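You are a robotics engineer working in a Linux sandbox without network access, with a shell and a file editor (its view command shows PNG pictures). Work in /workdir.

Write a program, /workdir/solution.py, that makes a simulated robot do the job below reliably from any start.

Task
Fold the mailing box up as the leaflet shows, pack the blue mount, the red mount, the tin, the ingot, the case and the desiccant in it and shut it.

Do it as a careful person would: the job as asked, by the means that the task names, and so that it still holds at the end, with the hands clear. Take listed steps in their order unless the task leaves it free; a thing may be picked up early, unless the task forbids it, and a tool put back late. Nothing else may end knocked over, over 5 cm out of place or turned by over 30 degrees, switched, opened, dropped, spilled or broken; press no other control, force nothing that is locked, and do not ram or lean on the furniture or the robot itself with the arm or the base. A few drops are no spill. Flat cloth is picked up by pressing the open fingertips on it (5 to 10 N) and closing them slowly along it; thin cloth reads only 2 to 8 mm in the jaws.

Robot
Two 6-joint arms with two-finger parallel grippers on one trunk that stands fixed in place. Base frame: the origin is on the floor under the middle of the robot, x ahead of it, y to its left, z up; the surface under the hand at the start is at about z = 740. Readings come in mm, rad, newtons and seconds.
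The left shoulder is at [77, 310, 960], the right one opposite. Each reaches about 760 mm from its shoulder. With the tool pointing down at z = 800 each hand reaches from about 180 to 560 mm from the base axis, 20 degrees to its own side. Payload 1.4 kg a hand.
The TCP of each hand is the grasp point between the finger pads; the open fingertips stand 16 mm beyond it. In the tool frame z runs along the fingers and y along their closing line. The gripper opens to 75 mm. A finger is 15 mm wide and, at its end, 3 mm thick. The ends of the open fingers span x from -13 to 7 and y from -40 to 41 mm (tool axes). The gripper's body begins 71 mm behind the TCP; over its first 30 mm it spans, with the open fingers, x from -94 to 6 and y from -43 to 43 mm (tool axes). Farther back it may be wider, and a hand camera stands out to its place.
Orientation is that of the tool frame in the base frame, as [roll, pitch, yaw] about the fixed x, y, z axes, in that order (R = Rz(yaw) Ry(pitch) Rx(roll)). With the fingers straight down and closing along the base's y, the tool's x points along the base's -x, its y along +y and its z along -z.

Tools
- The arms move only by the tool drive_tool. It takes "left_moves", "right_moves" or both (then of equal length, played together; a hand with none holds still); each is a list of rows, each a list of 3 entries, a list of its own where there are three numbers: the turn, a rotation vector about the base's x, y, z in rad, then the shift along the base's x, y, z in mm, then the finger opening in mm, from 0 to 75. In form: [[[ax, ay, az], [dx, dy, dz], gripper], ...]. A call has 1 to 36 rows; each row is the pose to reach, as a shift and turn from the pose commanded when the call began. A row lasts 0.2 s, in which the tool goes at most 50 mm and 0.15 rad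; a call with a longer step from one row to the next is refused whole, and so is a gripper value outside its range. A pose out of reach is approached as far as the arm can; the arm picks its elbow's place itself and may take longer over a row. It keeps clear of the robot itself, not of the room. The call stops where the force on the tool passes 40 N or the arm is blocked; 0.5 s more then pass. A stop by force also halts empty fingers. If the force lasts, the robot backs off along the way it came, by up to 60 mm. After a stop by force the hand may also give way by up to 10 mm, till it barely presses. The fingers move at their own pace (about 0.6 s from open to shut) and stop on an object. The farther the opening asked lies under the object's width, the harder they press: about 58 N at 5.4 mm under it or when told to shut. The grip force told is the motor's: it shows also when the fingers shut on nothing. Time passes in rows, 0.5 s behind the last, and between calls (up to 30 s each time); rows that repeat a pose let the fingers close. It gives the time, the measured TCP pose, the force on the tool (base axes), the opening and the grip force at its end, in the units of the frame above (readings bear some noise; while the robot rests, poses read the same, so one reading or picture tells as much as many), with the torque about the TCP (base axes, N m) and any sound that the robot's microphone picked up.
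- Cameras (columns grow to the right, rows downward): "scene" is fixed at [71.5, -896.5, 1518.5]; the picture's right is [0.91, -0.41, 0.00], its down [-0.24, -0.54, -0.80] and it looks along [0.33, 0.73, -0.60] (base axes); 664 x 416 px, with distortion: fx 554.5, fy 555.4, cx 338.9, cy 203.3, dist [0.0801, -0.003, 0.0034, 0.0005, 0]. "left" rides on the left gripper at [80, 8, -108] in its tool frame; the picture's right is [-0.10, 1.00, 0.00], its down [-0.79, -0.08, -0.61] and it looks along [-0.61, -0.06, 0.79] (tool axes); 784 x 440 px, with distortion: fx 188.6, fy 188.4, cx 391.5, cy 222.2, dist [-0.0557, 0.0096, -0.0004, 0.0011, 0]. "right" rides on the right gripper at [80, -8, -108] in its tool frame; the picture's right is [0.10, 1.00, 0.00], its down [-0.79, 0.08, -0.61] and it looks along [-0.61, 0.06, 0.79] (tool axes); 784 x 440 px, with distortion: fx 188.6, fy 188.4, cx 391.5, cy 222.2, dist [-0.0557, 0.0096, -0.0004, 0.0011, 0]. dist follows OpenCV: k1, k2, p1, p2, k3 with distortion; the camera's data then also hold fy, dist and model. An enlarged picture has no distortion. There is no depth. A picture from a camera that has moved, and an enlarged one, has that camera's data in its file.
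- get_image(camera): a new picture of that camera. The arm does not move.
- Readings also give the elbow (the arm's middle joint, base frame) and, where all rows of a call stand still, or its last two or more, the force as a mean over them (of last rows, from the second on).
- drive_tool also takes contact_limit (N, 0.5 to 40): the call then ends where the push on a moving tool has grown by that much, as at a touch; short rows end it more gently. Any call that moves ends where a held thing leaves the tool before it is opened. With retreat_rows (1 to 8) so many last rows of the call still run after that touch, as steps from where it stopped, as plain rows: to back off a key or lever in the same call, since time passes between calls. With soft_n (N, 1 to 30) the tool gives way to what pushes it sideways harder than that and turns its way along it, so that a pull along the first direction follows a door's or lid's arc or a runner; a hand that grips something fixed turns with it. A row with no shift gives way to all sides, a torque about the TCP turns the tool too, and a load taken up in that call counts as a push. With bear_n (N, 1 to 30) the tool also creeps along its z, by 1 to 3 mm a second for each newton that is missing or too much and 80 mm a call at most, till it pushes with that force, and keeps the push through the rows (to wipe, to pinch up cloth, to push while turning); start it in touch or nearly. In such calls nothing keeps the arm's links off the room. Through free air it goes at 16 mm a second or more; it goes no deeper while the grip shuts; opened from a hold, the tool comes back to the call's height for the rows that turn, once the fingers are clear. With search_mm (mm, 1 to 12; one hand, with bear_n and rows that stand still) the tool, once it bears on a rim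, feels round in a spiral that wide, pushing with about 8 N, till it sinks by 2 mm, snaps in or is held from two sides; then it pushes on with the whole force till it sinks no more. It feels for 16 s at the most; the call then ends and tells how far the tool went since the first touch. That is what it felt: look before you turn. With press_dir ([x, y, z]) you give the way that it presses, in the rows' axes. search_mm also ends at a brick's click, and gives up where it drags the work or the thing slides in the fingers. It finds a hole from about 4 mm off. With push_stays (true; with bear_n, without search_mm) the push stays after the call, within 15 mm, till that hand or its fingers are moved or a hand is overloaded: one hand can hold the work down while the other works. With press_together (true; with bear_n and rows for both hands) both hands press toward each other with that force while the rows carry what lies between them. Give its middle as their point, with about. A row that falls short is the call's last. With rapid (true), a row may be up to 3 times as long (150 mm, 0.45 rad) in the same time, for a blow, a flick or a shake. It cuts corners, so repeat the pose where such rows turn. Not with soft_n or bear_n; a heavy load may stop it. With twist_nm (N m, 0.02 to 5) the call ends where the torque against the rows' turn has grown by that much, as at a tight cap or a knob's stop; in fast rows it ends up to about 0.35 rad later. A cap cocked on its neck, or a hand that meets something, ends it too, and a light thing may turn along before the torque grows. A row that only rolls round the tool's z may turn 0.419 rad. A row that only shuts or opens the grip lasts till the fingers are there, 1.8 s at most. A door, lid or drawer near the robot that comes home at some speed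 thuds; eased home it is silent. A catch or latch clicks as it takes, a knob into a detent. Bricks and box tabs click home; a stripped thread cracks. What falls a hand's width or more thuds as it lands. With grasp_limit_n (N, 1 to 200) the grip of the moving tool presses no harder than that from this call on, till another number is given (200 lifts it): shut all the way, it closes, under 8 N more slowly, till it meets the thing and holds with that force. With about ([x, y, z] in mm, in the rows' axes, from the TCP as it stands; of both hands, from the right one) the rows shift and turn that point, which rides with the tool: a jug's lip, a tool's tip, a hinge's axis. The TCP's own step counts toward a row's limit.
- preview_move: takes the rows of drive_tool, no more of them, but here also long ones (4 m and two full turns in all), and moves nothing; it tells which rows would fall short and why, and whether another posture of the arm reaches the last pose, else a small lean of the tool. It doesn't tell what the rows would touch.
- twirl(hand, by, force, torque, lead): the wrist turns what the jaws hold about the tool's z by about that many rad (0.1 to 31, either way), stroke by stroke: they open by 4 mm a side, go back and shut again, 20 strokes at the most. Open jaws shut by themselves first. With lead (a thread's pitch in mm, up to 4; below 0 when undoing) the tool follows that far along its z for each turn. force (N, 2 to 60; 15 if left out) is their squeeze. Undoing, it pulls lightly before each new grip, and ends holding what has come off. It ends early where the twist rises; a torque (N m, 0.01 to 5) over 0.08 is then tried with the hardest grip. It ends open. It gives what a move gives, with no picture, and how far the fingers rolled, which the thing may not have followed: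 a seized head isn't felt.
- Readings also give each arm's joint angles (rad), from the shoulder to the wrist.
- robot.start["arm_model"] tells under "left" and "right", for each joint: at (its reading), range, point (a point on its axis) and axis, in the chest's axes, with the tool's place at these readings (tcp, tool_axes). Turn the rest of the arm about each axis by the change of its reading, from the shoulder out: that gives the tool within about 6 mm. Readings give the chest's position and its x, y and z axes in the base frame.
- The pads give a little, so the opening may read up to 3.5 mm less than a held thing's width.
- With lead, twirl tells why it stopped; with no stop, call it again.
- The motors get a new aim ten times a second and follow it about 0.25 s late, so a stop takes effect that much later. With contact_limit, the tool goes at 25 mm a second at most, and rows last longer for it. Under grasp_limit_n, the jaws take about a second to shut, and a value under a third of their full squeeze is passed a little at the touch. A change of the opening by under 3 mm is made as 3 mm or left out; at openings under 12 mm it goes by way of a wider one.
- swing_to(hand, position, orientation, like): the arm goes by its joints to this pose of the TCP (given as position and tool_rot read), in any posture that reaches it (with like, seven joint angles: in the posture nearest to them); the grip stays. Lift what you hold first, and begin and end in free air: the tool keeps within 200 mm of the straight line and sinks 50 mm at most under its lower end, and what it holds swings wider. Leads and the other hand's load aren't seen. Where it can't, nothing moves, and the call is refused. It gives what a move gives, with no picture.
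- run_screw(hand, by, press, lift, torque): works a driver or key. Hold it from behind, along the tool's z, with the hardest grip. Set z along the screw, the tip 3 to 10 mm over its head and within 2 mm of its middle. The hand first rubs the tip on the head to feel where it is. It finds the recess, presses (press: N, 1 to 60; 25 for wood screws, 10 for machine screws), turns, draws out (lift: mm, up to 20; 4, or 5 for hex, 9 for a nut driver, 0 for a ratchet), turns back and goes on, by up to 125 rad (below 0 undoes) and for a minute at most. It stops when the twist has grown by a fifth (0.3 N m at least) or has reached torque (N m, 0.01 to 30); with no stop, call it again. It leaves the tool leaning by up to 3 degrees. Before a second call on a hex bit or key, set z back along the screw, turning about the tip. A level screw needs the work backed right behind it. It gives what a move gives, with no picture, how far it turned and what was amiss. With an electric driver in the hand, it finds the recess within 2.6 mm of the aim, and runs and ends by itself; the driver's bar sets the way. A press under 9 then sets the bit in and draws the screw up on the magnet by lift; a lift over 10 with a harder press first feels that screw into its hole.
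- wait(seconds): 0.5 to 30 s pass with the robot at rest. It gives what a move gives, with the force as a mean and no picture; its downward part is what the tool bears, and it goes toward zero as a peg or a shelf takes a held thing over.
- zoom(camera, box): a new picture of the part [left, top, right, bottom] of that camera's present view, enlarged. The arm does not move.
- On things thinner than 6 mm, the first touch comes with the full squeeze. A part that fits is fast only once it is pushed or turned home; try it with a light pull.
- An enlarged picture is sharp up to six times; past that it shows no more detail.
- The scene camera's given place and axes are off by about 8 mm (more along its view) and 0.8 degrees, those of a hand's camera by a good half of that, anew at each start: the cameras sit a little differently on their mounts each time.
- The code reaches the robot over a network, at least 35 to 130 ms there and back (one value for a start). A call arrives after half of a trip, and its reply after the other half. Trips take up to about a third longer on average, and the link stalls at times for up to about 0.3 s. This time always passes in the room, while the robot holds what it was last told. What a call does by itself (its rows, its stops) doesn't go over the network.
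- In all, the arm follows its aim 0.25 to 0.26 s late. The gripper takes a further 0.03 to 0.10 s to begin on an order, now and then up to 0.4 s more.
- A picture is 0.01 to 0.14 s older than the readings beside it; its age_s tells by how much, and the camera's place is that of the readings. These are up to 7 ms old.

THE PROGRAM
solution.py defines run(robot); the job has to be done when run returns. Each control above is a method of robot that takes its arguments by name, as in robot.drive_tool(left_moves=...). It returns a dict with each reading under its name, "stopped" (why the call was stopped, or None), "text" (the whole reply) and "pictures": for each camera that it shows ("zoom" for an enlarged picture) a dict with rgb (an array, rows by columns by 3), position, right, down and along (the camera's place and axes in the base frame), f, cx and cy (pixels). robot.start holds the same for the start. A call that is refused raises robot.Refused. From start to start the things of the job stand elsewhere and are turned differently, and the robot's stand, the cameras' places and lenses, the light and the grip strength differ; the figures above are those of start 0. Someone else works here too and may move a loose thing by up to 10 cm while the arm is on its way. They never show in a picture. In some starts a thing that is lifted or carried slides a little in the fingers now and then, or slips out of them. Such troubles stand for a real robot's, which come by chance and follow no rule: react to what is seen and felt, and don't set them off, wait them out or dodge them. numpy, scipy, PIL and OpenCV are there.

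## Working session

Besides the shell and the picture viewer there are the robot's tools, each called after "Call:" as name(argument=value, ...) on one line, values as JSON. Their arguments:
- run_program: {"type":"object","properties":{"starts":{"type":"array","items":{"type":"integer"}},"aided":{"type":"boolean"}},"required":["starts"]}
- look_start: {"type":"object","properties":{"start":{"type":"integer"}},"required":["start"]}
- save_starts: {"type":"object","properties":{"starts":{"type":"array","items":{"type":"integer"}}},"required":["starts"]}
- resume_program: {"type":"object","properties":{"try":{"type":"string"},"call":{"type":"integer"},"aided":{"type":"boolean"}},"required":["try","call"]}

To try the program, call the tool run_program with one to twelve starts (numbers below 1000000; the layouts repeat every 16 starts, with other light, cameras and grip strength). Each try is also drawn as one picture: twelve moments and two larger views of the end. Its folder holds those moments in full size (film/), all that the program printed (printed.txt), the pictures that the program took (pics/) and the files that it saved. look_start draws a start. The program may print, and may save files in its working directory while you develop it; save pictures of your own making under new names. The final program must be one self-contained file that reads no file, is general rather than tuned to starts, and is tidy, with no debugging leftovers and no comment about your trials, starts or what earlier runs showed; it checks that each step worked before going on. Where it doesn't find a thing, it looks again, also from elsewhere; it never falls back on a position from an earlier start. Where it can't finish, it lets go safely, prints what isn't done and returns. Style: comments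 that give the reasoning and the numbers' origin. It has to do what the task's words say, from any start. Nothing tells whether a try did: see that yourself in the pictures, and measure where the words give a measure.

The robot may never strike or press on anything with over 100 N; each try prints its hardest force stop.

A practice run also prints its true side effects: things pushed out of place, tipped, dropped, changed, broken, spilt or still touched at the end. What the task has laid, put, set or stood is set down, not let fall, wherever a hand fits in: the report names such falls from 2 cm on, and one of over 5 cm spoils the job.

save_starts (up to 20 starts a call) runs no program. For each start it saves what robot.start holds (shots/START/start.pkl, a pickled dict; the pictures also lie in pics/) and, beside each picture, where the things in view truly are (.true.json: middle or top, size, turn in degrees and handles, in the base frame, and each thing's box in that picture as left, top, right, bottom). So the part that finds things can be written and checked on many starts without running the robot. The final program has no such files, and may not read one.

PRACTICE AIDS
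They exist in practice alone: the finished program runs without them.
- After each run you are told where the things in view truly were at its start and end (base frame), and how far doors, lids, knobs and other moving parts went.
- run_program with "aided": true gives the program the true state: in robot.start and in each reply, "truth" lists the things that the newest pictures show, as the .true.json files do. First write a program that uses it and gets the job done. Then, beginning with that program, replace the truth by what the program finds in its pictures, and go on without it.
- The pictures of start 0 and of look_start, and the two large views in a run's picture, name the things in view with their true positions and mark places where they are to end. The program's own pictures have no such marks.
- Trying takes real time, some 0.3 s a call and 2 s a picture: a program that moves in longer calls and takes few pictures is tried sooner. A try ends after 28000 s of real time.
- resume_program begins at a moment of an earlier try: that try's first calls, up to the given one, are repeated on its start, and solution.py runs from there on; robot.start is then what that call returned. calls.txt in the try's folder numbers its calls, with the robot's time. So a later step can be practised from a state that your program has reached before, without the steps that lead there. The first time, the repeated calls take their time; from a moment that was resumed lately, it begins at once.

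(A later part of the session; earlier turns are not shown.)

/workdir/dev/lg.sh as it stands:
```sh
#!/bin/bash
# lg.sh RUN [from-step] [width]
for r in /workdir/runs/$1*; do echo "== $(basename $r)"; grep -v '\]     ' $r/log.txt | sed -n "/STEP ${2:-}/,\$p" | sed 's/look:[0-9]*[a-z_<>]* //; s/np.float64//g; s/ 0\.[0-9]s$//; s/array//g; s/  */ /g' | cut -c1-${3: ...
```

Call:
resume_program(try="073_start14", call=639, aided=true)

```text
start 14: the program ran to its end; ended at 1260 s after 96 calls; force stops 0; side effects: rt box flap is still touched; picture: runs/078_start14/film.png
truly, at the start (base frame, mm): mailing box middle [496.0, 235.0, 741.0], turned -31.0 degrees; blue mount middle [510.0, -25.0, 749.0], turned -134.0 degrees; mailing box inside top [496.0, 236.0, 743.0], turned -31.0 degrees; red mount middle [560.0, -333.0, 749.0], turned 117.0 degrees; tin middle [453.0, -270.0, 750.0], turned -53.0 degrees; ingot middle [656.0, -184.0, 748.0], turned 14.0 degrees; case middle [621.0, -110.0, 749.0], turned 127.0 degrees; desiccant middle [366.0, -188.0, 751.0], turned 14.0 degrees; mailing box left front ear middle [335.0, 199.0, 741.0], turned to -0.0 degrees (shut 90.0, open 0.0); mailing box inner wall middle [412.0, 93.0, 741.0], turned to 0.0 degrees (shut 90.0, open 0.0); mailing box wall top middle [425.0, 116.0, 741.0], turned to -0.0 degrees (shut 90.0, open 0.0); mailing box front wall middle [439.0, 139.0, 741.0], turned to -0.0 degrees (shut 90.0, open 0.0); mailing box left side middle [392.0, 296.0, 741.0], turned to 0.0 degrees (shut 90.0, open 0.0); mailing box right front ear middle [542.0, 77.0, 741.0], turned to -0.0 degrees (shut 90.0, open 0.0); mailing box right side middle [600.0, 173.0, 741.0], turned to 0.0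 degrees (shut 90.0, open 0.0); mailing box left back ear middle [448.0, 391.0, 741.0], turned to 0.0 degrees (shut 90.0, open 0.0)
truly, at the end (base frame, mm): mailing box middle [407.0, 12.0, 742.0], turned 1.0 degrees; blue mount middle [495.0, -364.0, 749.0], turned -151.0 degrees; mailing box inside top [407.0, 14.0, 743.0], turned 1.0 degrees; red mount middle [560.0, -333.0, 749.0], turned 117.0 degrees; tin middle [448.0, -370.0, 750.0], turned -36.0 degrees; ingot middle [656.0, -184.0, 748.0], turned 14.0 degrees; case middle [621.0, -110.0, 749.0], turned 127.0 degrees; desiccant middle [373.0, -361.0, 751.0], turned -4.0 degrees; mailing box lid flap middle [401.0, 273.0, 881.0], turned to 50.0 degrees (shut 90.0, open 0.0); mailing box lid middle [402.0, 206.0, 814.0], turned to 5.3 degrees (shut 90.0, open 0.0); mailing box wall top middle [409.0, -72.0, 790.0], turned to 81.5 degrees (shut 90.0, open 0.0); mailing box front wall middle [409.0, -75.0, 766.0], turned to 89.5 degrees (shut 90.0, open 0.0); mailing box left lid wing middle [310.0, 195.0, 831.0], turned to 89.6 degrees (shut 90.0, open 0.0); mailing box inner wall middle [408.0, -68.0, 767.0], turned to 97.6 degrees (shut 90.0, open 0.0); mailing box right lid wing middle [495.0, 200.0, 831.0], turned to 88.7 degrees (shut 90.0, open 0.0); mailing box right side middle [504.0, 14.0, 766.0], turned to 88.8 degrees (shut 90.0, open 0.0)
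truly, parts that move: mailing box left front ear turns from 90 (shut) to 0 (open) degrees: -0 at the start, -0 to -0 on the way, -0 at the end; mailing box inner wall turns from 90 (shut) to 0 (open) degrees: 0 at the start, 0 to 99 on the way, 97.6 at the end; mailing box wall top turns from 90 (shut) to 0 (open) degrees: -0 at the start, -0 to 81.5 on the way, 81.5 at the end; mailing box front wall turns from 90 (shut) to 0 (open) degrees: -0 at the start, -0 to 90.6 on the way, 89.5 at the end; mailing box left side turns from 90 (shut) to 0 (open) degrees: 0 at the start, 0 to 90 on the way, 89.5 at the end; mailing box right front ear turns from 90 (shut) to 0 (open) degrees: -0 at the start, -0 to 89.6 on the way, 89.6 at the end; mailing box right side turns from 90 (shut) to 0 (open) degrees: 0 at the start, 0 to 88.8 on the way, 88.8 at the end; mailing box left back ear turns from 90 (shut) to 0 (open) degrees: 0 at the start, 0 to 86.7 on the way, 84.2 at the end
```

```bash
cd /workdir && ls && ls src dev && wc -l src/*.py && cat dev/cfg.py && bash dev/lg.sh 078 | tail -60
```

```text
dev
old
pics
runs
shots
solution.py
src
start0
tmp
dev:
__pycache__
bench.py
box.py
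build.py
c7.py
cam.py
cfg.py
draw.py
ed.py
exp.py
fl.sh
flat.py
kin.py
lg.sh
lk.py
lkb.py
main.py
mont.py
mv.sh
off.py
plan.py
prim.py
rig.py
steps.py

src:
a_core.py
b_box.py
c_sight.py
d_things.py
e_job.py
f_carry.py
g_fold.py
h_steps.py
z_run.py
  363 src/a_core.py
  142 src/b_box.py
  158 src/c_sight.py
  132 src/d_things.py
  247 src/e_job.py
  209 src/f_carry.py
  236 src/g_fold.py
  291 src/h_steps.py
    4 src/z_run.py
 1782 total
FILM=['sweep_lid','tuck_flap']
TOL=8
NEXT='end'
def steps(m,S,first):
    def place(job): m.bring(job, job.spot(403, 45), 20, 7)
    return [place,m.shut]
== 078_start14
[639 1152s] STEP place cpu 0
[653 1168s] LOOK True [405.5 42.7 1.3] moved [ 2.5 -2.3 1.3] err [2.5 0.7 0.3] ev [320.4 340. ] {'near back ear': (80, 84.6), 'far back ear': (79, 83.4)}
[653 1168s] STEP shut cpu 1
[665 1182s] LOOK True [404.1 42.9 1.4] moved [-1.4 0.2 0.1] err [1.1 0.9 0.4] ev [700.8 755. ] {'back wall': (26, 28.7), 'lid': (1, -1.2), 'near back ear': (79, 84.6), 'far back ear': (78, 8
[729 1249s] LOOK shut:1792 False [404.1 42.9 1.4] moved [0. 0. 0.] err [-2.9 30.9 0.4] ev [ 21.9 229. ] {'back wall': (87, 30.7), 'lid': (92, 5.3), 'flap': (84, 50.0)} 1.1s
[732 1254s] LOOK shut:1792 False [404.1 42.9 1.4] moved [0. 0. 0.] err [-2.9 30.9 0.4] ev [ 27.8 206. ] {'lid': (92, 5.3), 'flap': (84, 50.0)} 1.1s
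[735 1260s] LOOK shut:1792 False [404.1 42.9 1.4] moved [0. 0. 0.] err [-2.9 30.9 0.4] ev [ 26.2 189. ] {'back wall': (87, 30.6), 'lid': (92, 5.3), 'flap': (84, 50.0)} 1.0s
[735 1260s] STEP end cpu 8
[735 1260s] DONE
```

```bash
cd /workdir && cat src/a_core.py
```

```text
import contextlib
import itertools

import cv2
import numpy as np
from scipy.spatial.transform import Rotation

# Units: mm, N and degrees; only joint angles and rotation vectors are in rad. Poses are 4 x 4.
X, Y, Z = np.eye(3)
TABLE = 740.0
TIP = np.array([-1.0, 0.0, 16.0])  # middle of the fingertips, in the tool frame


class Failed(Exception):
    """A step did not do what it should."""


# ---------------------------------------------------------------- geometry

def sin(degrees):
    return np.sin(np.radians(degrees))


def cos(degrees):
    return np.cos(np.radians(degrees))


def unit(v):
    return v / np.linalg.norm(v, axis=-1, keepdims=True)


def spin(vector):
    """The matrix of a rotation vector."""
    return cv2.Rodrigues(np.asarray(vector, float))[0]


def spin_of(R):
    return Rotation.from_matrix(R).as_rotvec()


def turn(axis, degrees):
    return spin(np.radians(degrees) * np.asarray(axis, float))


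def rigid(R=None, p=(0, 0, 0)):
    M = np.eye(4)
    if R is not None:
        M[:3, :3] = R
    M[:3, 3] = p
    return M


def shift(x, y, z):
    return rigid(None, (x, y, z))


def about(point, R):
    return rigid(R, point - R @ point)


def inv(M):
    return rigid(M[:3, :3].T, -M[:3, :3].T @ M[:3, 3])


def apply(M, points):
    return np.asarray(points, float) @ M[:3, :3].T + M[:3, 3]


def nudge(six):
    """A small pose change from three turns (degrees) and three shifts."""
    return rigid(spin(np.radians(six[:3])), six[3:6])


def nudge_of(M):
    return np.r_[np.degrees(spin_of(M[:3, :3])), M[:3, 3]]


def on_table(x, y, yaw=0.0):
    return rigid(turn(Z, yaw), (x, y, TABLE))


def heading(v):
    return np.degrees(np.arctan2(v[1], v[0]))


def wrap(degrees, period=360):
    return (degrees + period / 2) % period - period / 2


def pointing(along, x_axis):
    """The tool's orientation from the direction of its fingers and of its x axis."""
    return np.column_stack([x_axis, np.cross(along, x_axis), along])


def upright(camera_side, lean=0.0, lean_side=0.0):
    """Fingers down and the camera toward one heading, then the wrist leant toward another."""
    down = pointing(-Z, np.array([cos(camera_side), sin(camera_side), 0]))
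    return turn([-sin(lean_side), cos(lean_side), 0], lean) @ down


def put(R, place, point=TIP):
    """The tool pose that has this orientation and brings a point of the tool to a place."""
    return rigid(R, np.asarray(place, float) - R @ point)


def finger(offset):
    """The tip of the finger that stands this far along the closing line."""
    return TIP + offset * Y


def between(A, B, t, point=TIP):
    R = spin(t * spin_of(B[:3, :3] @ A[:3, :3].T)) @ A[:3, :3]
    return put(R, (1 - t) * apply(A, point) + t * apply(B, point), point)


def gap(A, B):
    """How far two poses lie apart, in mm and in rad."""
    return np.linalg.norm(B[:3, 3] - A[:3, 3]), np.linalg.norm(spin_of(B[:3, :3] @ A[:3, :3].T))


# ---------------------------------------------------------------- the arms

JOINTS = [0, 1, 3, 4, 5, 6]  # the third of the seven listed joints does not move
# Joint stiffness in N m/rad, from how far the tool trails its command under a known force.
STIFFNESS = np.array([80.0, 80.0, 80.0, 10.0, 10.0, 10.0])
# Mean and spread of `Arm.errors` on this make of arm, measured with the hand cameras.
USUAL_ERRORS = np.r_[np.zeros(6), 0.04, 0.07, 0.45, 0.75, 0, -1.2, np.zeros(10)]
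ERROR_SPREAD = np.r_[0.7, 1, 1, 2, 2, 2, 0.05, 0.08, 0.15, 0.25, 0.3, 0.5, 0.1, 14, 6, 5, [0.4] * 3, [5] * 3]
PLAY = np.radians(0.12)  # the first joint trails its reading by this much


def camera_pose(picture):
    axes = np.array([picture['right'], picture['down'], picture['along']]).T
    return rigid(Rotation.from_matrix(axes).as_matrix(), picture['position'])


class Arm:
    """One arm: its kinematics, its errors and the command that it was last given.

    The readings lie some degrees off the truth. `errors` holds what explains that: the offsets
    of the six joints, the sag of four of them per N m, and small shifts of the arm's base and
    of its camera. All poses that go in or out are true ones.
    """

    def __init__(self, name, start):
        model = start['arm_model'][name]
        chest = rigid(None, (0, 0, round(start['chest position'][2])))
        self.name = name
        self.zero = np.array(model['at'])[JOINTS]
        self.low, self.high = np.array(model['range'])[JOINTS].T
        self.points = apply(chest, model['point'])[JOINTS]
        self.axes = unit(np.array(model['axis'])[JOINTS])
        self.tool = chest @ rigid(Rotation.from_matrix(np.array(model['tool_axes']).T).as_matrix(),
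                                  model['tcp'])
        self.errors = USUAL_ERRORS.copy()
        self.joints = self.zero
        self.opening = start[name + '_opening']  # the opening last asked for
        self.read(start)
        self.mount = inv(self.reading) @ camera_pose(start['pictures'][name])
        self.give_in()
        self.unsure = False  # whether the command is known only roughly

    def read(self, reply):
        R = Rotation.from_euler('xyz', reply[self.name + '_tool_rot']).as_matrix()
        self.reading = rigid(R, reply[self.name + '_position'])
        joints = np.array(reply[self.name + '_joint angles'])[JOINTS]
        joints[0] = np.clip(self.joints[0], joints[0] - PLAY, joints[0] + PLAY)
        self.joints = joints
        self.width = reply[self.name + '_opening']

    def give_in(self):
        """After a stop the command lies about where the tool is."""
        self.command, self.aim, self.bias = self.reading, self.joints, np.zeros(6)
        self.unsure = True

    def chain(self, q):
        """The tool pose that these joint angles give, with each joint's point and axis."""
        M, points, axes = np.eye(4), [], []
        for point, axis, angle in zip(self.points, self.axes, q - self.zero):
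            points.append(apply(M, point))
            axes.append(M[:3, :3] @ axis)
            M = M @ about(point, spin(axis * angle))
        return M @ self.tool, np.array(points), np.array(axes)

    def bend(self, q, errors):
        """What the true joint angles have over their readings."""
        M, points, axes = self.chain(q)
        # Rough masses in kg of upper arm, forearm, wrist and hand, and the joints that bear each.
        loads = ((1.5, points[1:3].mean(0), 2), (1.0, points[2:4].mean(0), 3),
                 (0.4, points[4], 4), (0.9, apply(M, (-44, 0, -100)), 6))
        torque = np.zeros(6)
        for mass, place, n in loads:
            torque[:n] -= 9.81e-3 * mass * (np.cross(axes[:n], place - points[:n]))[:, 2]
        return np.radians(errors[:6] + np.r_[0, errors[6:10], 0] * torque)

    def pose(self, q=None, errors=None):
        """The true pose of the tool at these readings, by default the present ones."""
        q = self.joints if q is None else q
        errors = self.errors if errors is None else errors
        base = rigid(None, self.points[1])
        return base @ nudge(errors[10:16]) @ inv(base) @ self.chain(q + self.bend(q, errors))[0]

    def eye(self, q=None, errors=None):
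        errors = self.errors if errors is None else errors
        return self.pose(q, errors) @ self.mount @ nudge(errors[16:])

    def solve(self, goal, q=None):
        """The readings that bring the tool to a true pose, and by how many mm they miss it.

        At a joint's end the fingertips' place goes before the tool's direction: a turn of 1 rad
        counts as 100 mm.
        """
        if q is None:  # elbow up, facing the goal
            facing = heading(goal[:3, 3] - self.points[0])
            roll = wrap(facing + 180 - heading(goal[:3, 0]))
            q = np.radians([facing * self.axes[0, 2], 45, 75, 60, 90, roll * self.axes[0, 2]])
        low, high = self.low + 0.015, self.high - 0.015
        q = np.clip(q, low, high)
        base = rigid(None, self.points[1])
        goal = base @ inv(nudge(self.errors[10:16])) @ inv(base) @ goal
        bend, step = self.bend(q, self.errors), np.zeros(6)
        for _ in range(40):
            if np.abs(step).max() > 0.02:
                bend = self.bend(q, self.errors)
            M, points, axes = self.chain(q + bend)
            tip = apply(M, TIP)
            miss = np.r_[apply(goal, TIP) - tip, 100 * spin_of(goal[:3, :3] @ M[:3, :3].T)]
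            J = np.vstack([np.cross(axes, tip - points).T, 100 * axes.T])
            pull = J.T @ miss
            J[:, ((q <= low) & (pull < 0)) | ((q >= high) & (pull > 0))] = 0
            step = np.linalg.solve(J.T @ J + 20 * np.eye(6), J.T @ miss)
            if np.abs(step).max() < 2e-4:
                break
            q = np.clip(q + step * min(1, 0.4 / np.abs(step).max()), low, high)
        return q, np.linalg.norm(miss)

    def spring(self, q, force, point):
        """How far the joints' commands have to lie beyond q to push with this force."""
        M, points, axes = self.chain(q)
        return np.cross(axes, apply(M, point) - points) @ force / 1000 / STIFFNESS

    def margin(self, q):
        return np.degrees(min((q - self.low).min(), (self.high - q).min()))


class Rig:
    """The robot, moved by true poses. Those of `move` are given in the frame `self.frame`."""

    def __init__(self, robot):
        self.robot = robot
        self.left, self.right = Arm('left', robot.start), Arm('right', robot.start)
        self.frame = np.eye(4)
        self.heard = ''

    def call(self, name, **arguments):
        try:
            reply = getattr(self.robot, name)(**arguments)
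        except self.robot.Refused as refusal:
            raise Failed(f'{name} was refused: {refusal}') from None
        if 'left_position' in reply:
            self.left.read(reply)
            self.right.read(reply)
        self.heard += ''.join(line for line in reply['text'].splitlines() if 'heard' in line)
        if reply['stopped'] or 'hand out of reach' in reply['text']:
            self.left.give_in()
            self.right.give_in()
            raise Failed(reply['stopped'] or 'a pose is out of reach')
        return reply

    def wait(self, seconds):
        self.call('wait', seconds=seconds)

    def play(self, arm, rows, **options):
        """Drives through rows of (joint aim, joint bias, opening)."""
        for first in range(0, len(rows), 36):
            moves, start = [], arm.command
            for arm.aim, arm.bias, arm.opening in rows[first:first + 36]:
                arm.command = arm.chain(np.clip(arm.aim + arm.bias, arm.low + 0.01, arm.high - 0.01))[0]
                moves.append([spin_of(arm.command[:3, :3] @ start[:3, :3].T).tolist(),
                              (arm.command[:3, 3] - start[:3, 3]).tolist(),
                              float(np.clip(arm.opening, 0, 75))])
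            self.call('drive_tool', **{arm.name + '_moves': moves}, **options)

    @staticmethod
    def rows(arm, knots, mm, rad):
        """Cuts the way between knots of (aim, bias, opening) into rows of at most mm and rad."""
        rows = []
        for a, b in zip(knots, knots[1:]):
            far, angle = gap(arm.chain(a[0] + a[1])[0], arm.chain(b[0] + b[1])[0])
            n = int(max(far / mm, angle / rad)) + 1
            rows += [[u + (v - u) * (i + 1) / n for u, v in zip(a, b)] for i in range(n)]
        return rows

    def move(self, arm, poses, opening=None, push=None, point=TIP, mm=35, rad=0.12, rest=0,
             slack=20, **options):
        """Leads the fingertips along straight lines through one pose or several.

        The joints are soft, so a force is made by commanding beyond the pose: `push` is that
        force at `point`. It and `opening` are one for all poses or a list with one for each.
        """
        poses = poses if isinstance(poses, list) else [poses]
        pushes = push if isinstance(push, list) else [push] * len(poses)
        openings = opening if isinstance(opening, list) else [opening] * len(poses)
        at_once = opening is not None and not isinstance(opening, list)
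        knots = [(arm.aim, arm.bias, opening if at_once else arm.opening)]
        here = arm.pose(arm.aim)
        for pose, force, width in zip(poses, pushes, openings):
            goal, (q, bias, was) = self.frame @ pose, knots[-1]
            far, angle = gap(here, goal)
            n = int(max(far / mm, angle / rad)) + 1
            force = np.zeros(3) if force is None else self.frame[:3, :3] @ np.array(force, float)
            for t in np.arange(1, n + 1) / n:
                q, miss = arm.solve(between(here, goal, t, point), q)
                if miss > slack:
                    raise Failed(f'a pose is out of the {arm.name} arm\'s reach')
                knots.append((q, (1 - t) * bias + t * arm.spring(q, force, point),
                              was if width is None else was + t * (width - was)))
            here = goal
        rows = self.rows(arm, knots, min(1.2 * mm, 46), min(1.2 * rad, 0.14))
        self.play(arm, rows + rows[-1:] * rest, **options)

    def steer(self, arm, pose, times=1):
        """Brings the tool to a pose against an unknown load: what it lacks is added to the command."""
        for _ in range(times):
            q = arm.solve(self.frame @ pose, arm.aim)[0]
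            bias = arm.bias + arm.aim - arm.joints
            self.play(arm, self.rows(arm, [(arm.aim, arm.bias, arm.opening), (q, bias, arm.opening)],
                                     6, 0.05))

    def grip(self, arm, opening, rest=2, **options):
        self.play(arm, [(arm.aim, arm.bias, opening)] * (1 + rest), **options)

    def swing(self, arm, goal, opening=None):
        """Goes through free air to a pose of the base frame, by the joints, so that none wraps."""
        q, miss = arm.solve(goal)
        if miss > 60:
            raise Failed(f'a pose is out of the {arm.name} arm\'s reach')
        opening = arm.opening if opening is None else opening
        start, knots = arm.aim, [(arm.aim, arm.bias, opening)]
        floor = min(apply(arm.pose(start), TIP)[2], apply(goal, TIP)[2])
        n = int(np.abs(q - start).max() / 0.1) + 1
        for t in np.arange(1, n + 1) / n:
            way = start + t * (q - start)
            pose = arm.pose(way)
            dip = floor - apply(pose, TIP)[2]
            if dip > 2:
                way = arm.solve(shift(0, 0, dip) @ pose, way)[0]
            knots.append((way, np.zeros(6), opening))
        self.play(arm, self.rows(arm, knots, 44, 0.135))

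    def recover(self, arm):
        """Rows count from the last command, which is not known after a stop: this sets it anew."""
        self.call('swing_to', hand=arm.name, position=arm.command[:3, 3].tolist(),
                  orientation=Rotation.from_matrix(arm.command[:3, :3]).as_euler('xyz').tolist(),
                  like=np.insert(arm.aim, 2, 0).tolist())
        arm.unsure = False

    def where(self, arm):
        """The true pose of the tool in `self.frame`."""
        return inv(self.frame) @ arm.pose()

    def tip(self, arm, point=TIP):
        return apply(self.where(arm), point)
```

```bash
cd /workdir && cat src/b_box.py src/c_sight.py src/d_things.py
```

```text
# ---------------------------------------------------------------- the box

# The box frame lies on the table under the middle of the box's floor. Its y ("v") runs from the
# front wall to the lid, its x ("u") from the side near the robot to the far one. The outlines
# are those of the flat blank, measured in pictures. A hinge's angle is 0 when it is flat.
CARD = 3.0


class Panel:
    def __init__(self, parent, hinge, out, outline, span):
        self.parent, self.span = parent, span  # span: the angles that its hinge can have
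        self.hinge = np.array([*hinge, CARD / 2])
        self.out = np.array([*out, 0.0])  # from the hinge across the panel
        self.axis = np.cross(self.out, Z)
        self.along = np.abs(self.axis)
        corners = np.array(outline, float)
        if cv2.contourArea(corners.astype(np.float32), True) < 0:
            corners = corners[::-1]
        self.corners = corners
        self.length = ((corners - hinge) @ out).max()
        hull = cv2.convexHull(corners.astype(np.float32))[:, 0].astype(float)
        sides = unit(np.roll(hull, -1, 0) - hull)
        self.walls = np.c_[sides[:, 1], -sides[:, 0]]
        self.limits = (self.walls * hull).sum(1)

    def covers(self, points, margin=0.0):
        return (points[..., :2] @ self.walls.T < self.limits + margin).all(-1)


def make_panels():
    def both(half):
        return half + [(-u, v) for u, v in reversed(half)]

    tabs = [(93.8, -141.3), (91.3, -184), (70, -184), (69, -187), (37, -187), (36, -184)]
    ear = [(100.3, 83.3), (143, 83.3), (143, 119), (133.7, 140), (100.3, 140)]
    wing = [(92.5, 139.5), (104.5, 146.5), (121, 163.5), (132.7, 184.5), (132.7, 275.5), (92.5, 290.5)]
    side = [(96.5, -83.3), (145, -83.3), (145, 83.3), (96.5, 83.3)]
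    panels = {
        'floor': Panel(None, (0, 0), (0, 1), both([(96.5, -86.6), (96.5, 86.6)]), (0, 0)),
        'front wall': Panel('floor', (0, -86.6), (0, -1), both([(97.5, -86.6), (97.5, -134.7)]), (-2, 100)),
        'wall top': Panel('front wall', (0, -134.7), (0, -1), both([(93.8, -134.7), (93.8, -141.3)]), (-10, 100)),
        'inner wall': Panel('wall top', (0, -141.3), (0, -1), both(tabs), (-20, 110)),
        'back wall': Panel('floor', (0, 86.6), (0, 1), both([(97.5, 86.6), (97.5, 134.3)]), (-2, 100)),
        'lid': Panel('back wall', (0, 134.3), (0, 1), both([(92.5, 134.3), (92.5, 297.6)]), (-30, 100)),
        'flap': Panel('lid', (0, 297.6), (0, 1), both([(88, 297.6), (76.6, 337)]), (-2, 120)),
    }
    for name, s in (('near', -1), ('far', 1)):
        panels[name + ' side'] = Panel('floor', (s * 96.5, 0), (s, 0), [(s * u, v) for u, v in side], (-2, 115))
        panels[name + ' wing'] = Panel('lid', (s * 92.5, 215), (s, 0), [(s * u, v) for u, v in wing], (-2, 115))
        for end, t in (('front', -1), ('back', 1)):
            panels[f'{name} {end} ear'] = Panel(name + ' side', (s * 121, t * 83.3), (0, t),
                                                [(s * u, t * v) for u, v in ear], (-12, 120))
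    return panels


PANELS = make_panels()
NAMES = list(PANELS)
HINGES = NAMES[1:]


def lineage(name):
    return [] if name == 'floor' else [name] + lineage(PANELS[name].parent)


def folded(name, angles):
    """Takes a panel's points from the flat blank to where they are in the box frame."""
    M = np.eye(4)
    for link in lineage(name):
        M = about(PANELS[link].hinge, turn(PANELS[link].axis, angles.get(link, 0.0))) @ M
    return M


def rim_points():
    """Points along all outlines: place, outward direction, panel, and whether the edge is cut."""
    rows = []
    for index, (name, panel) in enumerate(PANELS.items()):
        for a, b in zip(panel.corners, np.roll(panel.corners, -1, 0)):
            length = np.linalg.norm(b - a)
            way = (b - a) / length
            out = np.array([way[1], -way[0]])
            for t in np.linspace(3, length - 3, int(length / 5)) if length > 10 else []:
                point = a + t * way
                joined = any(other.covers(point + out) for other in PANELS.values() if other is not panel)
                rows.append([*point, 0, *out, 0, index, not joined])
    rows = np.array(rows)
    return rows[:, :3], rows[:, 3:6], rows[:, 6].astype(int), rows[:, 7] > 0


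RIM, RIM_OUT, RIM_PANEL, RIM_CUT = rim_points()
MOVED_BY = np.array([[hinge in lineage(name) for hinge in HINGES] for name in NAMES])


class Box:
    """What is known of the box: its pose and the angle of each hinge."""

    def __init__(self, pose, angles=None):
        self.pose = pose
        self.angles = dict(angles) if angles else dict.fromkeys(HINGES, 0.0)

    @property
    def place(self):
        return np.array([*self.pose[:2, 3], heading(self.pose[:3, 0])])

    def frames(self):
        frames = {'floor': self.pose}
        for name in HINGES:
            panel = PANELS[name]
            frames[name] = frames[panel.parent] @ about(panel.hinge, turn(panel.axis, self.angles[name]))
        return np.array([frames[name] for name in NAMES])

    def corners(self):
        return np.vstack([apply(M, np.c_[panel.corners, np.full(len(panel.corners), CARD / 2)])
                          for M, panel in zip(self.frames(), PANELS.values())])

    def hits(self, eye, points, frames=None):
        """For each panel, at which share of the way from the eye to each point it is crossed."""
        shares = []
        for M, panel in zip(self.frames() if frames is None else frames, PANELS.values()):
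            a = (eye - M[:3, 3]) @ M[:3, :3]
            d = (points - eye) @ M[:3, :3]
            share = (CARD / 2 - a[2]) / (d[:, 2] + 1e-9)
            shares.append(np.where((share > 0) & panel.covers(a + share[:, None] * d, 0.7), share, np.inf))
        return np.array(shares)

    def edges(self, eye, chosen=slice(None)):
        """The rim points where an eye sees the white face end in a brown cut or in the table.

        Gives their places, outward directions, directions along the edge and panels.
        """
        frames, panel, cut = self.frames(), RIM_PANEL[chosen], RIM_CUT[chosen]
        R, p = frames[panel, :3, :3], frames[panel, :3, 3]
        points = np.einsum('nij,nj->ni', R, RIM[chosen]) + p
        out, normal = np.einsum('nij,nj->ni', R, RIM_OUT[chosen]), R[:, :, 2]
        sight = unit(eye - points)
        facing = (sight * normal).sum(1)
        points = points + CARD * normal * (facing > 0)[:, None]
        own = np.arange(len(NAMES))[:, None] == panel
        hidden = (np.where(own, np.inf, self.hits(eye, points - 2 * out, frames)) < 0.985).any(0)
        beyond = self.hits(eye, points + 4 * out, frames).min(0)
        brown = cut & ((sight * out).sum(1) > 0.3) & (beyond > 0.985)
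        seen = ~hidden & (np.abs(facing) > 0.2) & (brown | np.isinf(beyond))
        return points[seen], out[seen], np.cross(normal, out)[seen], panel[seen]
# ---------------------------------------------------------------- seeing

def grid(xs, ys, z):
    return np.stack(np.meshgrid(xs, ys, [z], indexing='ij'), -1)[:, :, 0]


class View:
    """A picture with the pose of its camera."""

    def __init__(self, picture, pose):
        self.pose = pose
        self.focal = np.array([picture['f'], picture.get('fy', picture['f'])])
        self.centre = np.array([picture['cx'], picture['cy']])
        self.lens = picture.get('dist', np.zeros(5))
        self.rgb = cv2.GaussianBlur(picture['rgb'].astype(np.float32), (0, 0), 0.7)
        red, green, blue = np.moveaxis(self.rgb, 2, 0)
        # The light's colour differs, so the wood sets the scale: of what is seen of the table's
        # middle, it is the part with the least blue.
        colours = self.sample(self.rgb, grid(np.arange(340, 560, 5), np.arange(-270, 520, 5), TABLE))
        colours = colours[colours[..., 0] > 45]
        self.wood = np.array([150.0, 113, 82])
        if len(colours) > 200:
            blueness = colours[:, 2] / colours[:, 0]
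            self.wood = np.median(colours[blueness < 1.22 * np.percentile(blueness, 12)], 0)
        # Paleness is 0 on wood and on cut edges, and about 1 on well lit card.
        self.pale = (blue - self.wood[2] / self.wood[0] * red) / (0.45 * self.wood[0])
        # The hands are dark and grey; edges near them don't count.
        dark = ((self.rgb.max(2) < 0.48 * self.wood[0]) & (self.pale > 0.3 * red / self.wood[0])
                & (np.maximum(green, blue) < 1.4 * red + 6)).astype(np.uint8)
        self.dark = cv2.dilate(cv2.morphologyEx(dark, cv2.MORPH_OPEN, np.ones((5, 5))), np.ones((7, 7)))
        # 1 where it looks like card, -1 where like wood, else 0.
        self.card = np.clip(self.pale / (red + 8) * self.wood[0] * 4 - 1.2, -1, 1) * (self.dark == 0)

    def project(self, points):
        """Pixels of points, and whether they are in the picture."""
        local = (points - self.pose[:3, 3]) @ self.pose[:3, :3]
        depth = np.maximum(local[..., 2], 1.0)
        x, y = local[..., 0] / depth, local[..., 1] / depth
        k1, k2, p1, p2, k3 = self.lens
        r2 = np.minimum(x * x + y * y, 25)
        gain = 1 + r2 * (k1 + r2 * (k2 + r2 * k3))
        pixels = self.centre + self.focal * np.stack([x * gain + 2 * p1 * x * y + p2 * (r2 + 2 * x * x),
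                                                      y * gain + 2 * p2 * x * y + p1 * (r2 + 2 * y * y)], -1)
        inside = (pixels > 3).all(-1) & (pixels < np.array(self.rgb.shape[1::-1]) - 4).all(-1)
        return pixels, inside & (local[..., 2] > 20) & (r2 < 5)

    def sample(self, image, points):
        """The values of an image at points of the room; 0 outside the picture."""
        pixels, inside = self.project(points)
        column, row = np.moveaxis(np.where(inside[..., None], pixels + 0.5, 0).astype(int), -1, 0)
        return (image[row, column].T * inside.T).T

    def plan(self, points):
        """The colours at a grid of points of the room, and where they can be seen."""
        pixels, inside = self.project(points)
        pixels = pixels.astype(np.float32)
        clear = cv2.remap(self.dark, pixels, None, cv2.INTER_NEAREST) == 0
        return cv2.remap(self.rgb, pixels, None, cv2.INTER_LINEAR), inside & clear

    def steps(self, points, out, along, reach):
        """Looks across each edge for the step from pale to brown, up to `reach` pixels off.

        Gives each edge's pixel and outward direction, the step's offset and height, and whether
        the place can be seen at all.
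        """
        pixels, inside = self.project(points)
        way = self.project(points + along)[0] - pixels
        across = unit(np.c_[way[:, 1], -way[:, 0]] + 1e-9)
        across *= np.sign(((self.project(points + out)[0] - pixels) * across).sum(1))[:, None]
        offsets = np.arange(-reach - 1.5, reach + 1.6, 0.5)
        line = (pixels[:, None] + offsets[:, None] * across[:, None]).astype(np.float32)
        pale = cv2.remap(self.pale, line[..., 0], line[..., 1], cv2.INTER_LINEAR, borderMode=cv2.BORDER_REPLICATE)
        clear = cv2.remap(self.dark, line[..., 0], line[..., 1], cv2.INTER_NEAREST)[:, 2:-2] == 0
        drop, offsets = (pale[:, :-4] - pale[:, 4:]) * clear, offsets[2:-2]
        best = 1 + (drop * (1 - 0.5 * (offsets / (reach + 1)) ** 2))[:, 1:-1].argmax(1)
        a, b, c = (drop[np.arange(len(best)), best + i] for i in (-1, 0, 1))
        peak = offsets[best] + 0.25 * np.clip((a - c) / np.minimum(a - 2 * b + c, -1e-6), -1, 1)
        return pixels, across, peak, b, inside & clear[:, len(offsets) // 2]


STEP = 0.1  # the least drop of paleness over two pixels that counts as an edge


def evidence(views, box, chosen=slice(None), reach=1.5):
    """How many rim points lie on an edge of the pictures, and how many should."""
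    found = expected = 0
    for view in views:
        points, out, along, _ = box.edges(view.pose[:3, 3], chosen)
        if len(points):
            *_, height, visible = view.steps(points, out, along, reach)
            found += np.clip(height[visible] / STEP - 0.5, 0, 1).sum()
            expected += visible.sum()
    return found, expected


def refine(views, box, doubt, camera_doubt, reaches, chosen=slice(None)):
    """Moves the box, its hinges and the cameras till the rim points lie on the pictures' edges.

    `doubt` is the standard deviation of x, y, yaw and each hinge, `camera_doubt` that of a
    camera's turn and shift. Gives the covariance of these and of each camera's six numbers.
    """
    first = 3 + len(HINGES)
    prior = np.r_[doubt, np.tile(np.repeat(camera_doubt, 3), len(views))] ** -2.0
    moved = np.zeros(len(prior))
    for reach in reaches:
        frames, rows, misses = box.frames()[1:], [np.zeros((0, len(prior)))], [[]]
        pivots = np.array([apply(M, PANELS[name].hinge) for M, name in zip(frames, HINGES)])
        axes = np.array([M[:3, :3] @ PANELS[name].axis for M, name in zip(frames, HINGES)])
        for i, view in enumerate(views):
            eye, R = view.pose[:3, 3], view.pose[:3, :3]
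            points, out, along, panel = box.edges(eye, chosen)
            if not len(points):
                continue
            pixels, across, offset, height, visible = view.steps(points, out, along, reach)
            # How many pixels an edge moves outward when its point moves by 1 mm along each axis.
            slope = np.column_stack([((view.project(points + 0.1 * axis)[0] - pixels) * across).sum(1) * 10
                                     for axis in (X, Y, Z)])
            J = np.zeros((len(points), len(prior)))
            J[:, :2] = slope[:, :2]
            J[:, 2] = np.radians((np.cross(Z, points - box.pose[:3, 3]) * slope).sum(1))
            swings = np.cross(axes, points[:, None] - pivots)
            J[:, 3:first] = np.radians((swings * slope[:, None]).sum(2)) * MOVED_BY[panel]
            J[:, first + 6 * i:first + 6 * i + 6] = -np.c_[np.radians(np.cross(points - eye, slope) @ R), slope @ R]
            rows.append(J[visible & (height > STEP)])
            misses.append(offset[visible & (height > STEP)])
        J, miss, step = np.vstack(rows), np.concatenate(misses), np.zeros(len(prior))
        # Neighbouring points err alike, so each counts as if it were good to 1 pixel only.
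        for scale in np.geomspace(reach, max(0.5, reach / 5), 5):
            weight = 1 / (1 + ((miss - J @ step) / scale) ** 2)
            knowledge = (J.T * weight) @ J + np.diag(prior)
            step = np.linalg.solve(knowledge, (J.T * weight) @ miss - prior * moved)
        moved += step
        box.pose = on_table(*(box.place + step[:3]))
        for name, change in zip(HINGES, step[3:first]):
            box.angles[name] = np.clip(box.angles[name] + change, *PANELS[name].span)
        for view, six in zip(views, step[first:].reshape(-1, 6)):
            view.pose = view.pose @ nudge(six)
    return np.linalg.inv(knowledge)


def search(views, box, reach, swing, mm, degrees, chosen=slice(None)):
    """Tries poses round the present one for that with most card inside its rim and wood outside."""
    shifts = np.array(list(itertools.product(np.arange(-reach, reach + 1, mm), repeat=2)))
    yaws = np.arange(-swing, swing + 0.1, degrees)
    score = np.zeros((len(yaws), len(shifts)))
    for view in views:
        eye = view.pose[:3, 3]
        points, out, _, _ = box.edges(eye, np.arange(len(RIM))[chosen][::3])
        sight = unit(points - eye)
        out = unit(out - sight * (out * sight).sum(1)[:, None])
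        free = np.isinf(box.hits(eye, points + 1.2 * mm * out).min(0))
        for sign in (-1, 1):
            spots = (points + sign * 1.2 * mm * out)[free]
            for i, yaw in enumerate(yaws):
                turned = apply(about(box.pose[:3, 3], turn(Z, yaw)), spots)
                score[i] -= sign * view.sample(view.card, turned + np.c_[shifts, 0 * shifts[:, 0]][:, None]).sum(1)
    i, j = np.unravel_index(score.argmax(), score.shape)
    box.pose = on_table(*(box.place + [*shifts[j], yaws[i]]))
# ---------------------------------------------------------------- the things on the table

def ramp(value, zero, one):
    return np.clip((value - zero) / (one - zero), 0, 1)


def likeness(view, rgb, colour):
    """How much pixels look like a colour, from 0 to 1.

    Colours are taken relative to the wood, which frees them of the light's. Glare and labels
    only draw a colour toward grey, so its hue round the grey point is what tells it.
    """
    red, green, blue = np.moveaxis(np.log((rgb + 6) / (view.wood + 6)), -1, 0)
    a, b = red - green, blue - green
    hue, strength = np.degrees(np.arctan2(b - 0.23, a + 0.23)), np.hypot(a + 0.23, b - 0.23)
    if colour == 'wood':
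        return ramp(np.hypot(a, b), 0.19, 0.12)
    if colour == 'silver':
        return ramp(strength, 0.19, 0.11) * ramp(green, -0.2, 0.1)
    if colour == 'copper':  # nearly the wood's hue, but redder; its sides are dark
        return ramp(a, 0.05, 0.12) * ramp(np.abs(hue + 37), 20, 15) * ramp(red, -0.45, -0.2)
    middle, width, least = {'blue': (115, 45, 0.15), 'green': (222, 32, 0.15), 'yellow': (283, 18, 0.45),
                            'red': (354, 15, 0.2)}[colour]
    return ramp(np.abs(wrap(hue - middle)), width, 0.7 * width) * ramp(strength, least, least + 0.12)


CELL = 3.0  # of the table's map, which covers what the hands can reach
MAP_X, MAP_Y = np.arange(100, 820, CELL), np.arange(-600, 620, CELL)


def chart(views, colour, height):
    """A map of a colour at a height over the table, and where any view shows it."""
    points = grid(MAP_X, MAP_Y, TABLE + height)
    total = weights = 1e-9
    for view in views:
        rgb, seen = view.plan(points)
        steep = unit(view.pose[:3, 3] - points)[..., 2]
        weight = seen * ramp(steep, 0.35, 0.9)  # flat views mix tops and sides
        total, weights = total + weight * likeness(view, rgb, colour), weights + weight
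    return np.where(weights > 0.05, total / weights, 0), weights > 0.05


def disc(radius):
    return cv2.getStructuringElement(cv2.MORPH_ELLIPSE, (2 * int(radius / CELL) + 1,) * 2)


class Item:
    """One of the things to pack. Its pose lies on its underside, x along its length."""

    def __init__(self, name, colour, size, slot):
        self.name, self.colour, self.slot = name, colour, slot
        self.length, self.width, self.height = size
        self.round = self.length == self.width
        self.pose = None
        self.packed = False

    def outline(self):
        """Points round the top and their outward directions."""
        if self.round:
            out = np.array([[cos(a), sin(a)] for a in range(0, 360, 10)])
            return out * self.length / 2, out
        half, spots = np.array([self.length, self.width]) / 2, np.linspace(-0.85, 0.85, 9)
        out = np.repeat([[1, 0], [0, 1], [-1, 0], [0, -1]], 9, axis=0)
        return (out + out[:, ::-1] * np.tile(spots, 4)[:, None]) * half, out

    def distance(self, points, pose=None):
        """How far points of the room are from the item."""
        local = apply(inv(self.pose if pose is None else pose), points)
        if self.round:
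            side = np.hypot(local[..., 0], local[..., 1]) - self.length / 2
        else:
            side = np.maximum(np.abs(local[..., 0]) - self.length / 2, np.abs(local[..., 1]) - self.width / 2)
        return np.maximum(side, local[..., 2] - self.height)

    def spots(self, views, allowed):
        """The three likeliest places on the map: patches of its colour with none of it round them."""
        image, seen = chart(views, self.colour, self.height)
        radius = (self.length + self.width) / 4

        def share(size):
            return [cv2.filter2D(layer.astype(np.float32), -1, disc(size)) for layer in (image, seen)]

        (inside, inside_seen), near, far = share(radius), share(radius + 7), share(radius + 19)
        score = (inside / np.maximum(inside_seen, 0.6 * disc(radius).sum())
                 - (far[0] - near[0]) / (far[1] - near[1] + 10)) * allowed
        for _ in range(3):
            i, j = np.unravel_index(score.argmax(), score.shape)
            if score[i, j] < 0.15:
                return
            yield MAP_X[i], MAP_Y[j]
            score[max(i - 12, 0):i + 13, max(j - 12, 0):j + 13] = 0

    def match(self, views, x, y, floor=0.0):
        """The pose near x, y at which the outline of the top lies best on edges, and how well."""
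        span, tries = np.arange(-50.0, 51), np.array(list(itertools.product(range(-12, 13), repeat=2)))
        yaws = [0] if self.round else np.arange(0, 180, 4)
        points, out = self.outline()
        score, count = np.zeros((2, len(yaws), len(tries)))
        for view in views:
            rgb, seen = view.plan(grid(x + span, y + span, TABLE + floor + self.height))
            if seen[25:-25, 25:-25].mean() < 0.6:
                continue
            colour, own = np.sqrt(rgb / view.wood), likeness(view, rgb, self.colour)
            for k, yaw in enumerate(yaws):
                inner, outer = (tuple(np.moveaxis(np.rint((points + d * out) @ turn(Z, yaw)[:2, :2].T)
                                                  .astype(int) + tries[:, None] + 50, -1, 0)) for d in (-2.5, 2.5))
                contrast = np.tanh(np.linalg.norm(colour[inner] - colour[outer], axis=-1) / 0.2)
                valid = seen[inner] & seen[outer]
                score[k] += (valid * contrast * (0.5 + 0.5 * own[inner])).sum(1)
                count[k] += valid.sum(1)
        score /= np.maximum(count, max(0.8 * count.max(), 30))
        k, j = np.unravel_index(score.argmax(), score.shape)
        return shift(0, 0, floor) @ on_table(*(tries[j] + [x, y]), yaws[k]), score[k, j]

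    def find(self, views, allowed):
        """Takes the pose from the views, if they show the item."""
        for x, y in self.spots(views, allowed):
            pose, quality = self.match(views, x, y)
            if quality > 0.5:
                self.pose = pose
                return True
        return False


def make_items():
    """In the order of packing: colour, size, and the slot's u, v and turn in the box."""
    return [Item('blue mount', 'blue', (40, 40, 18), (52, 44, 0)),
            Item('red mount', 'red', (40, 40, 18), (0, 44, 0)),
            Item('tin', 'silver', (48, 48, 20), (-52, 42, 0)),
            Item('ingot', 'copper', (50, 28, 17), (52, -26, 90)),
            Item('case', 'green', (56, 36, 19), (3, -24, 90)),
            Item('desiccant', 'yellow', (38, 38, 22), (-50, -28, 0))]
```

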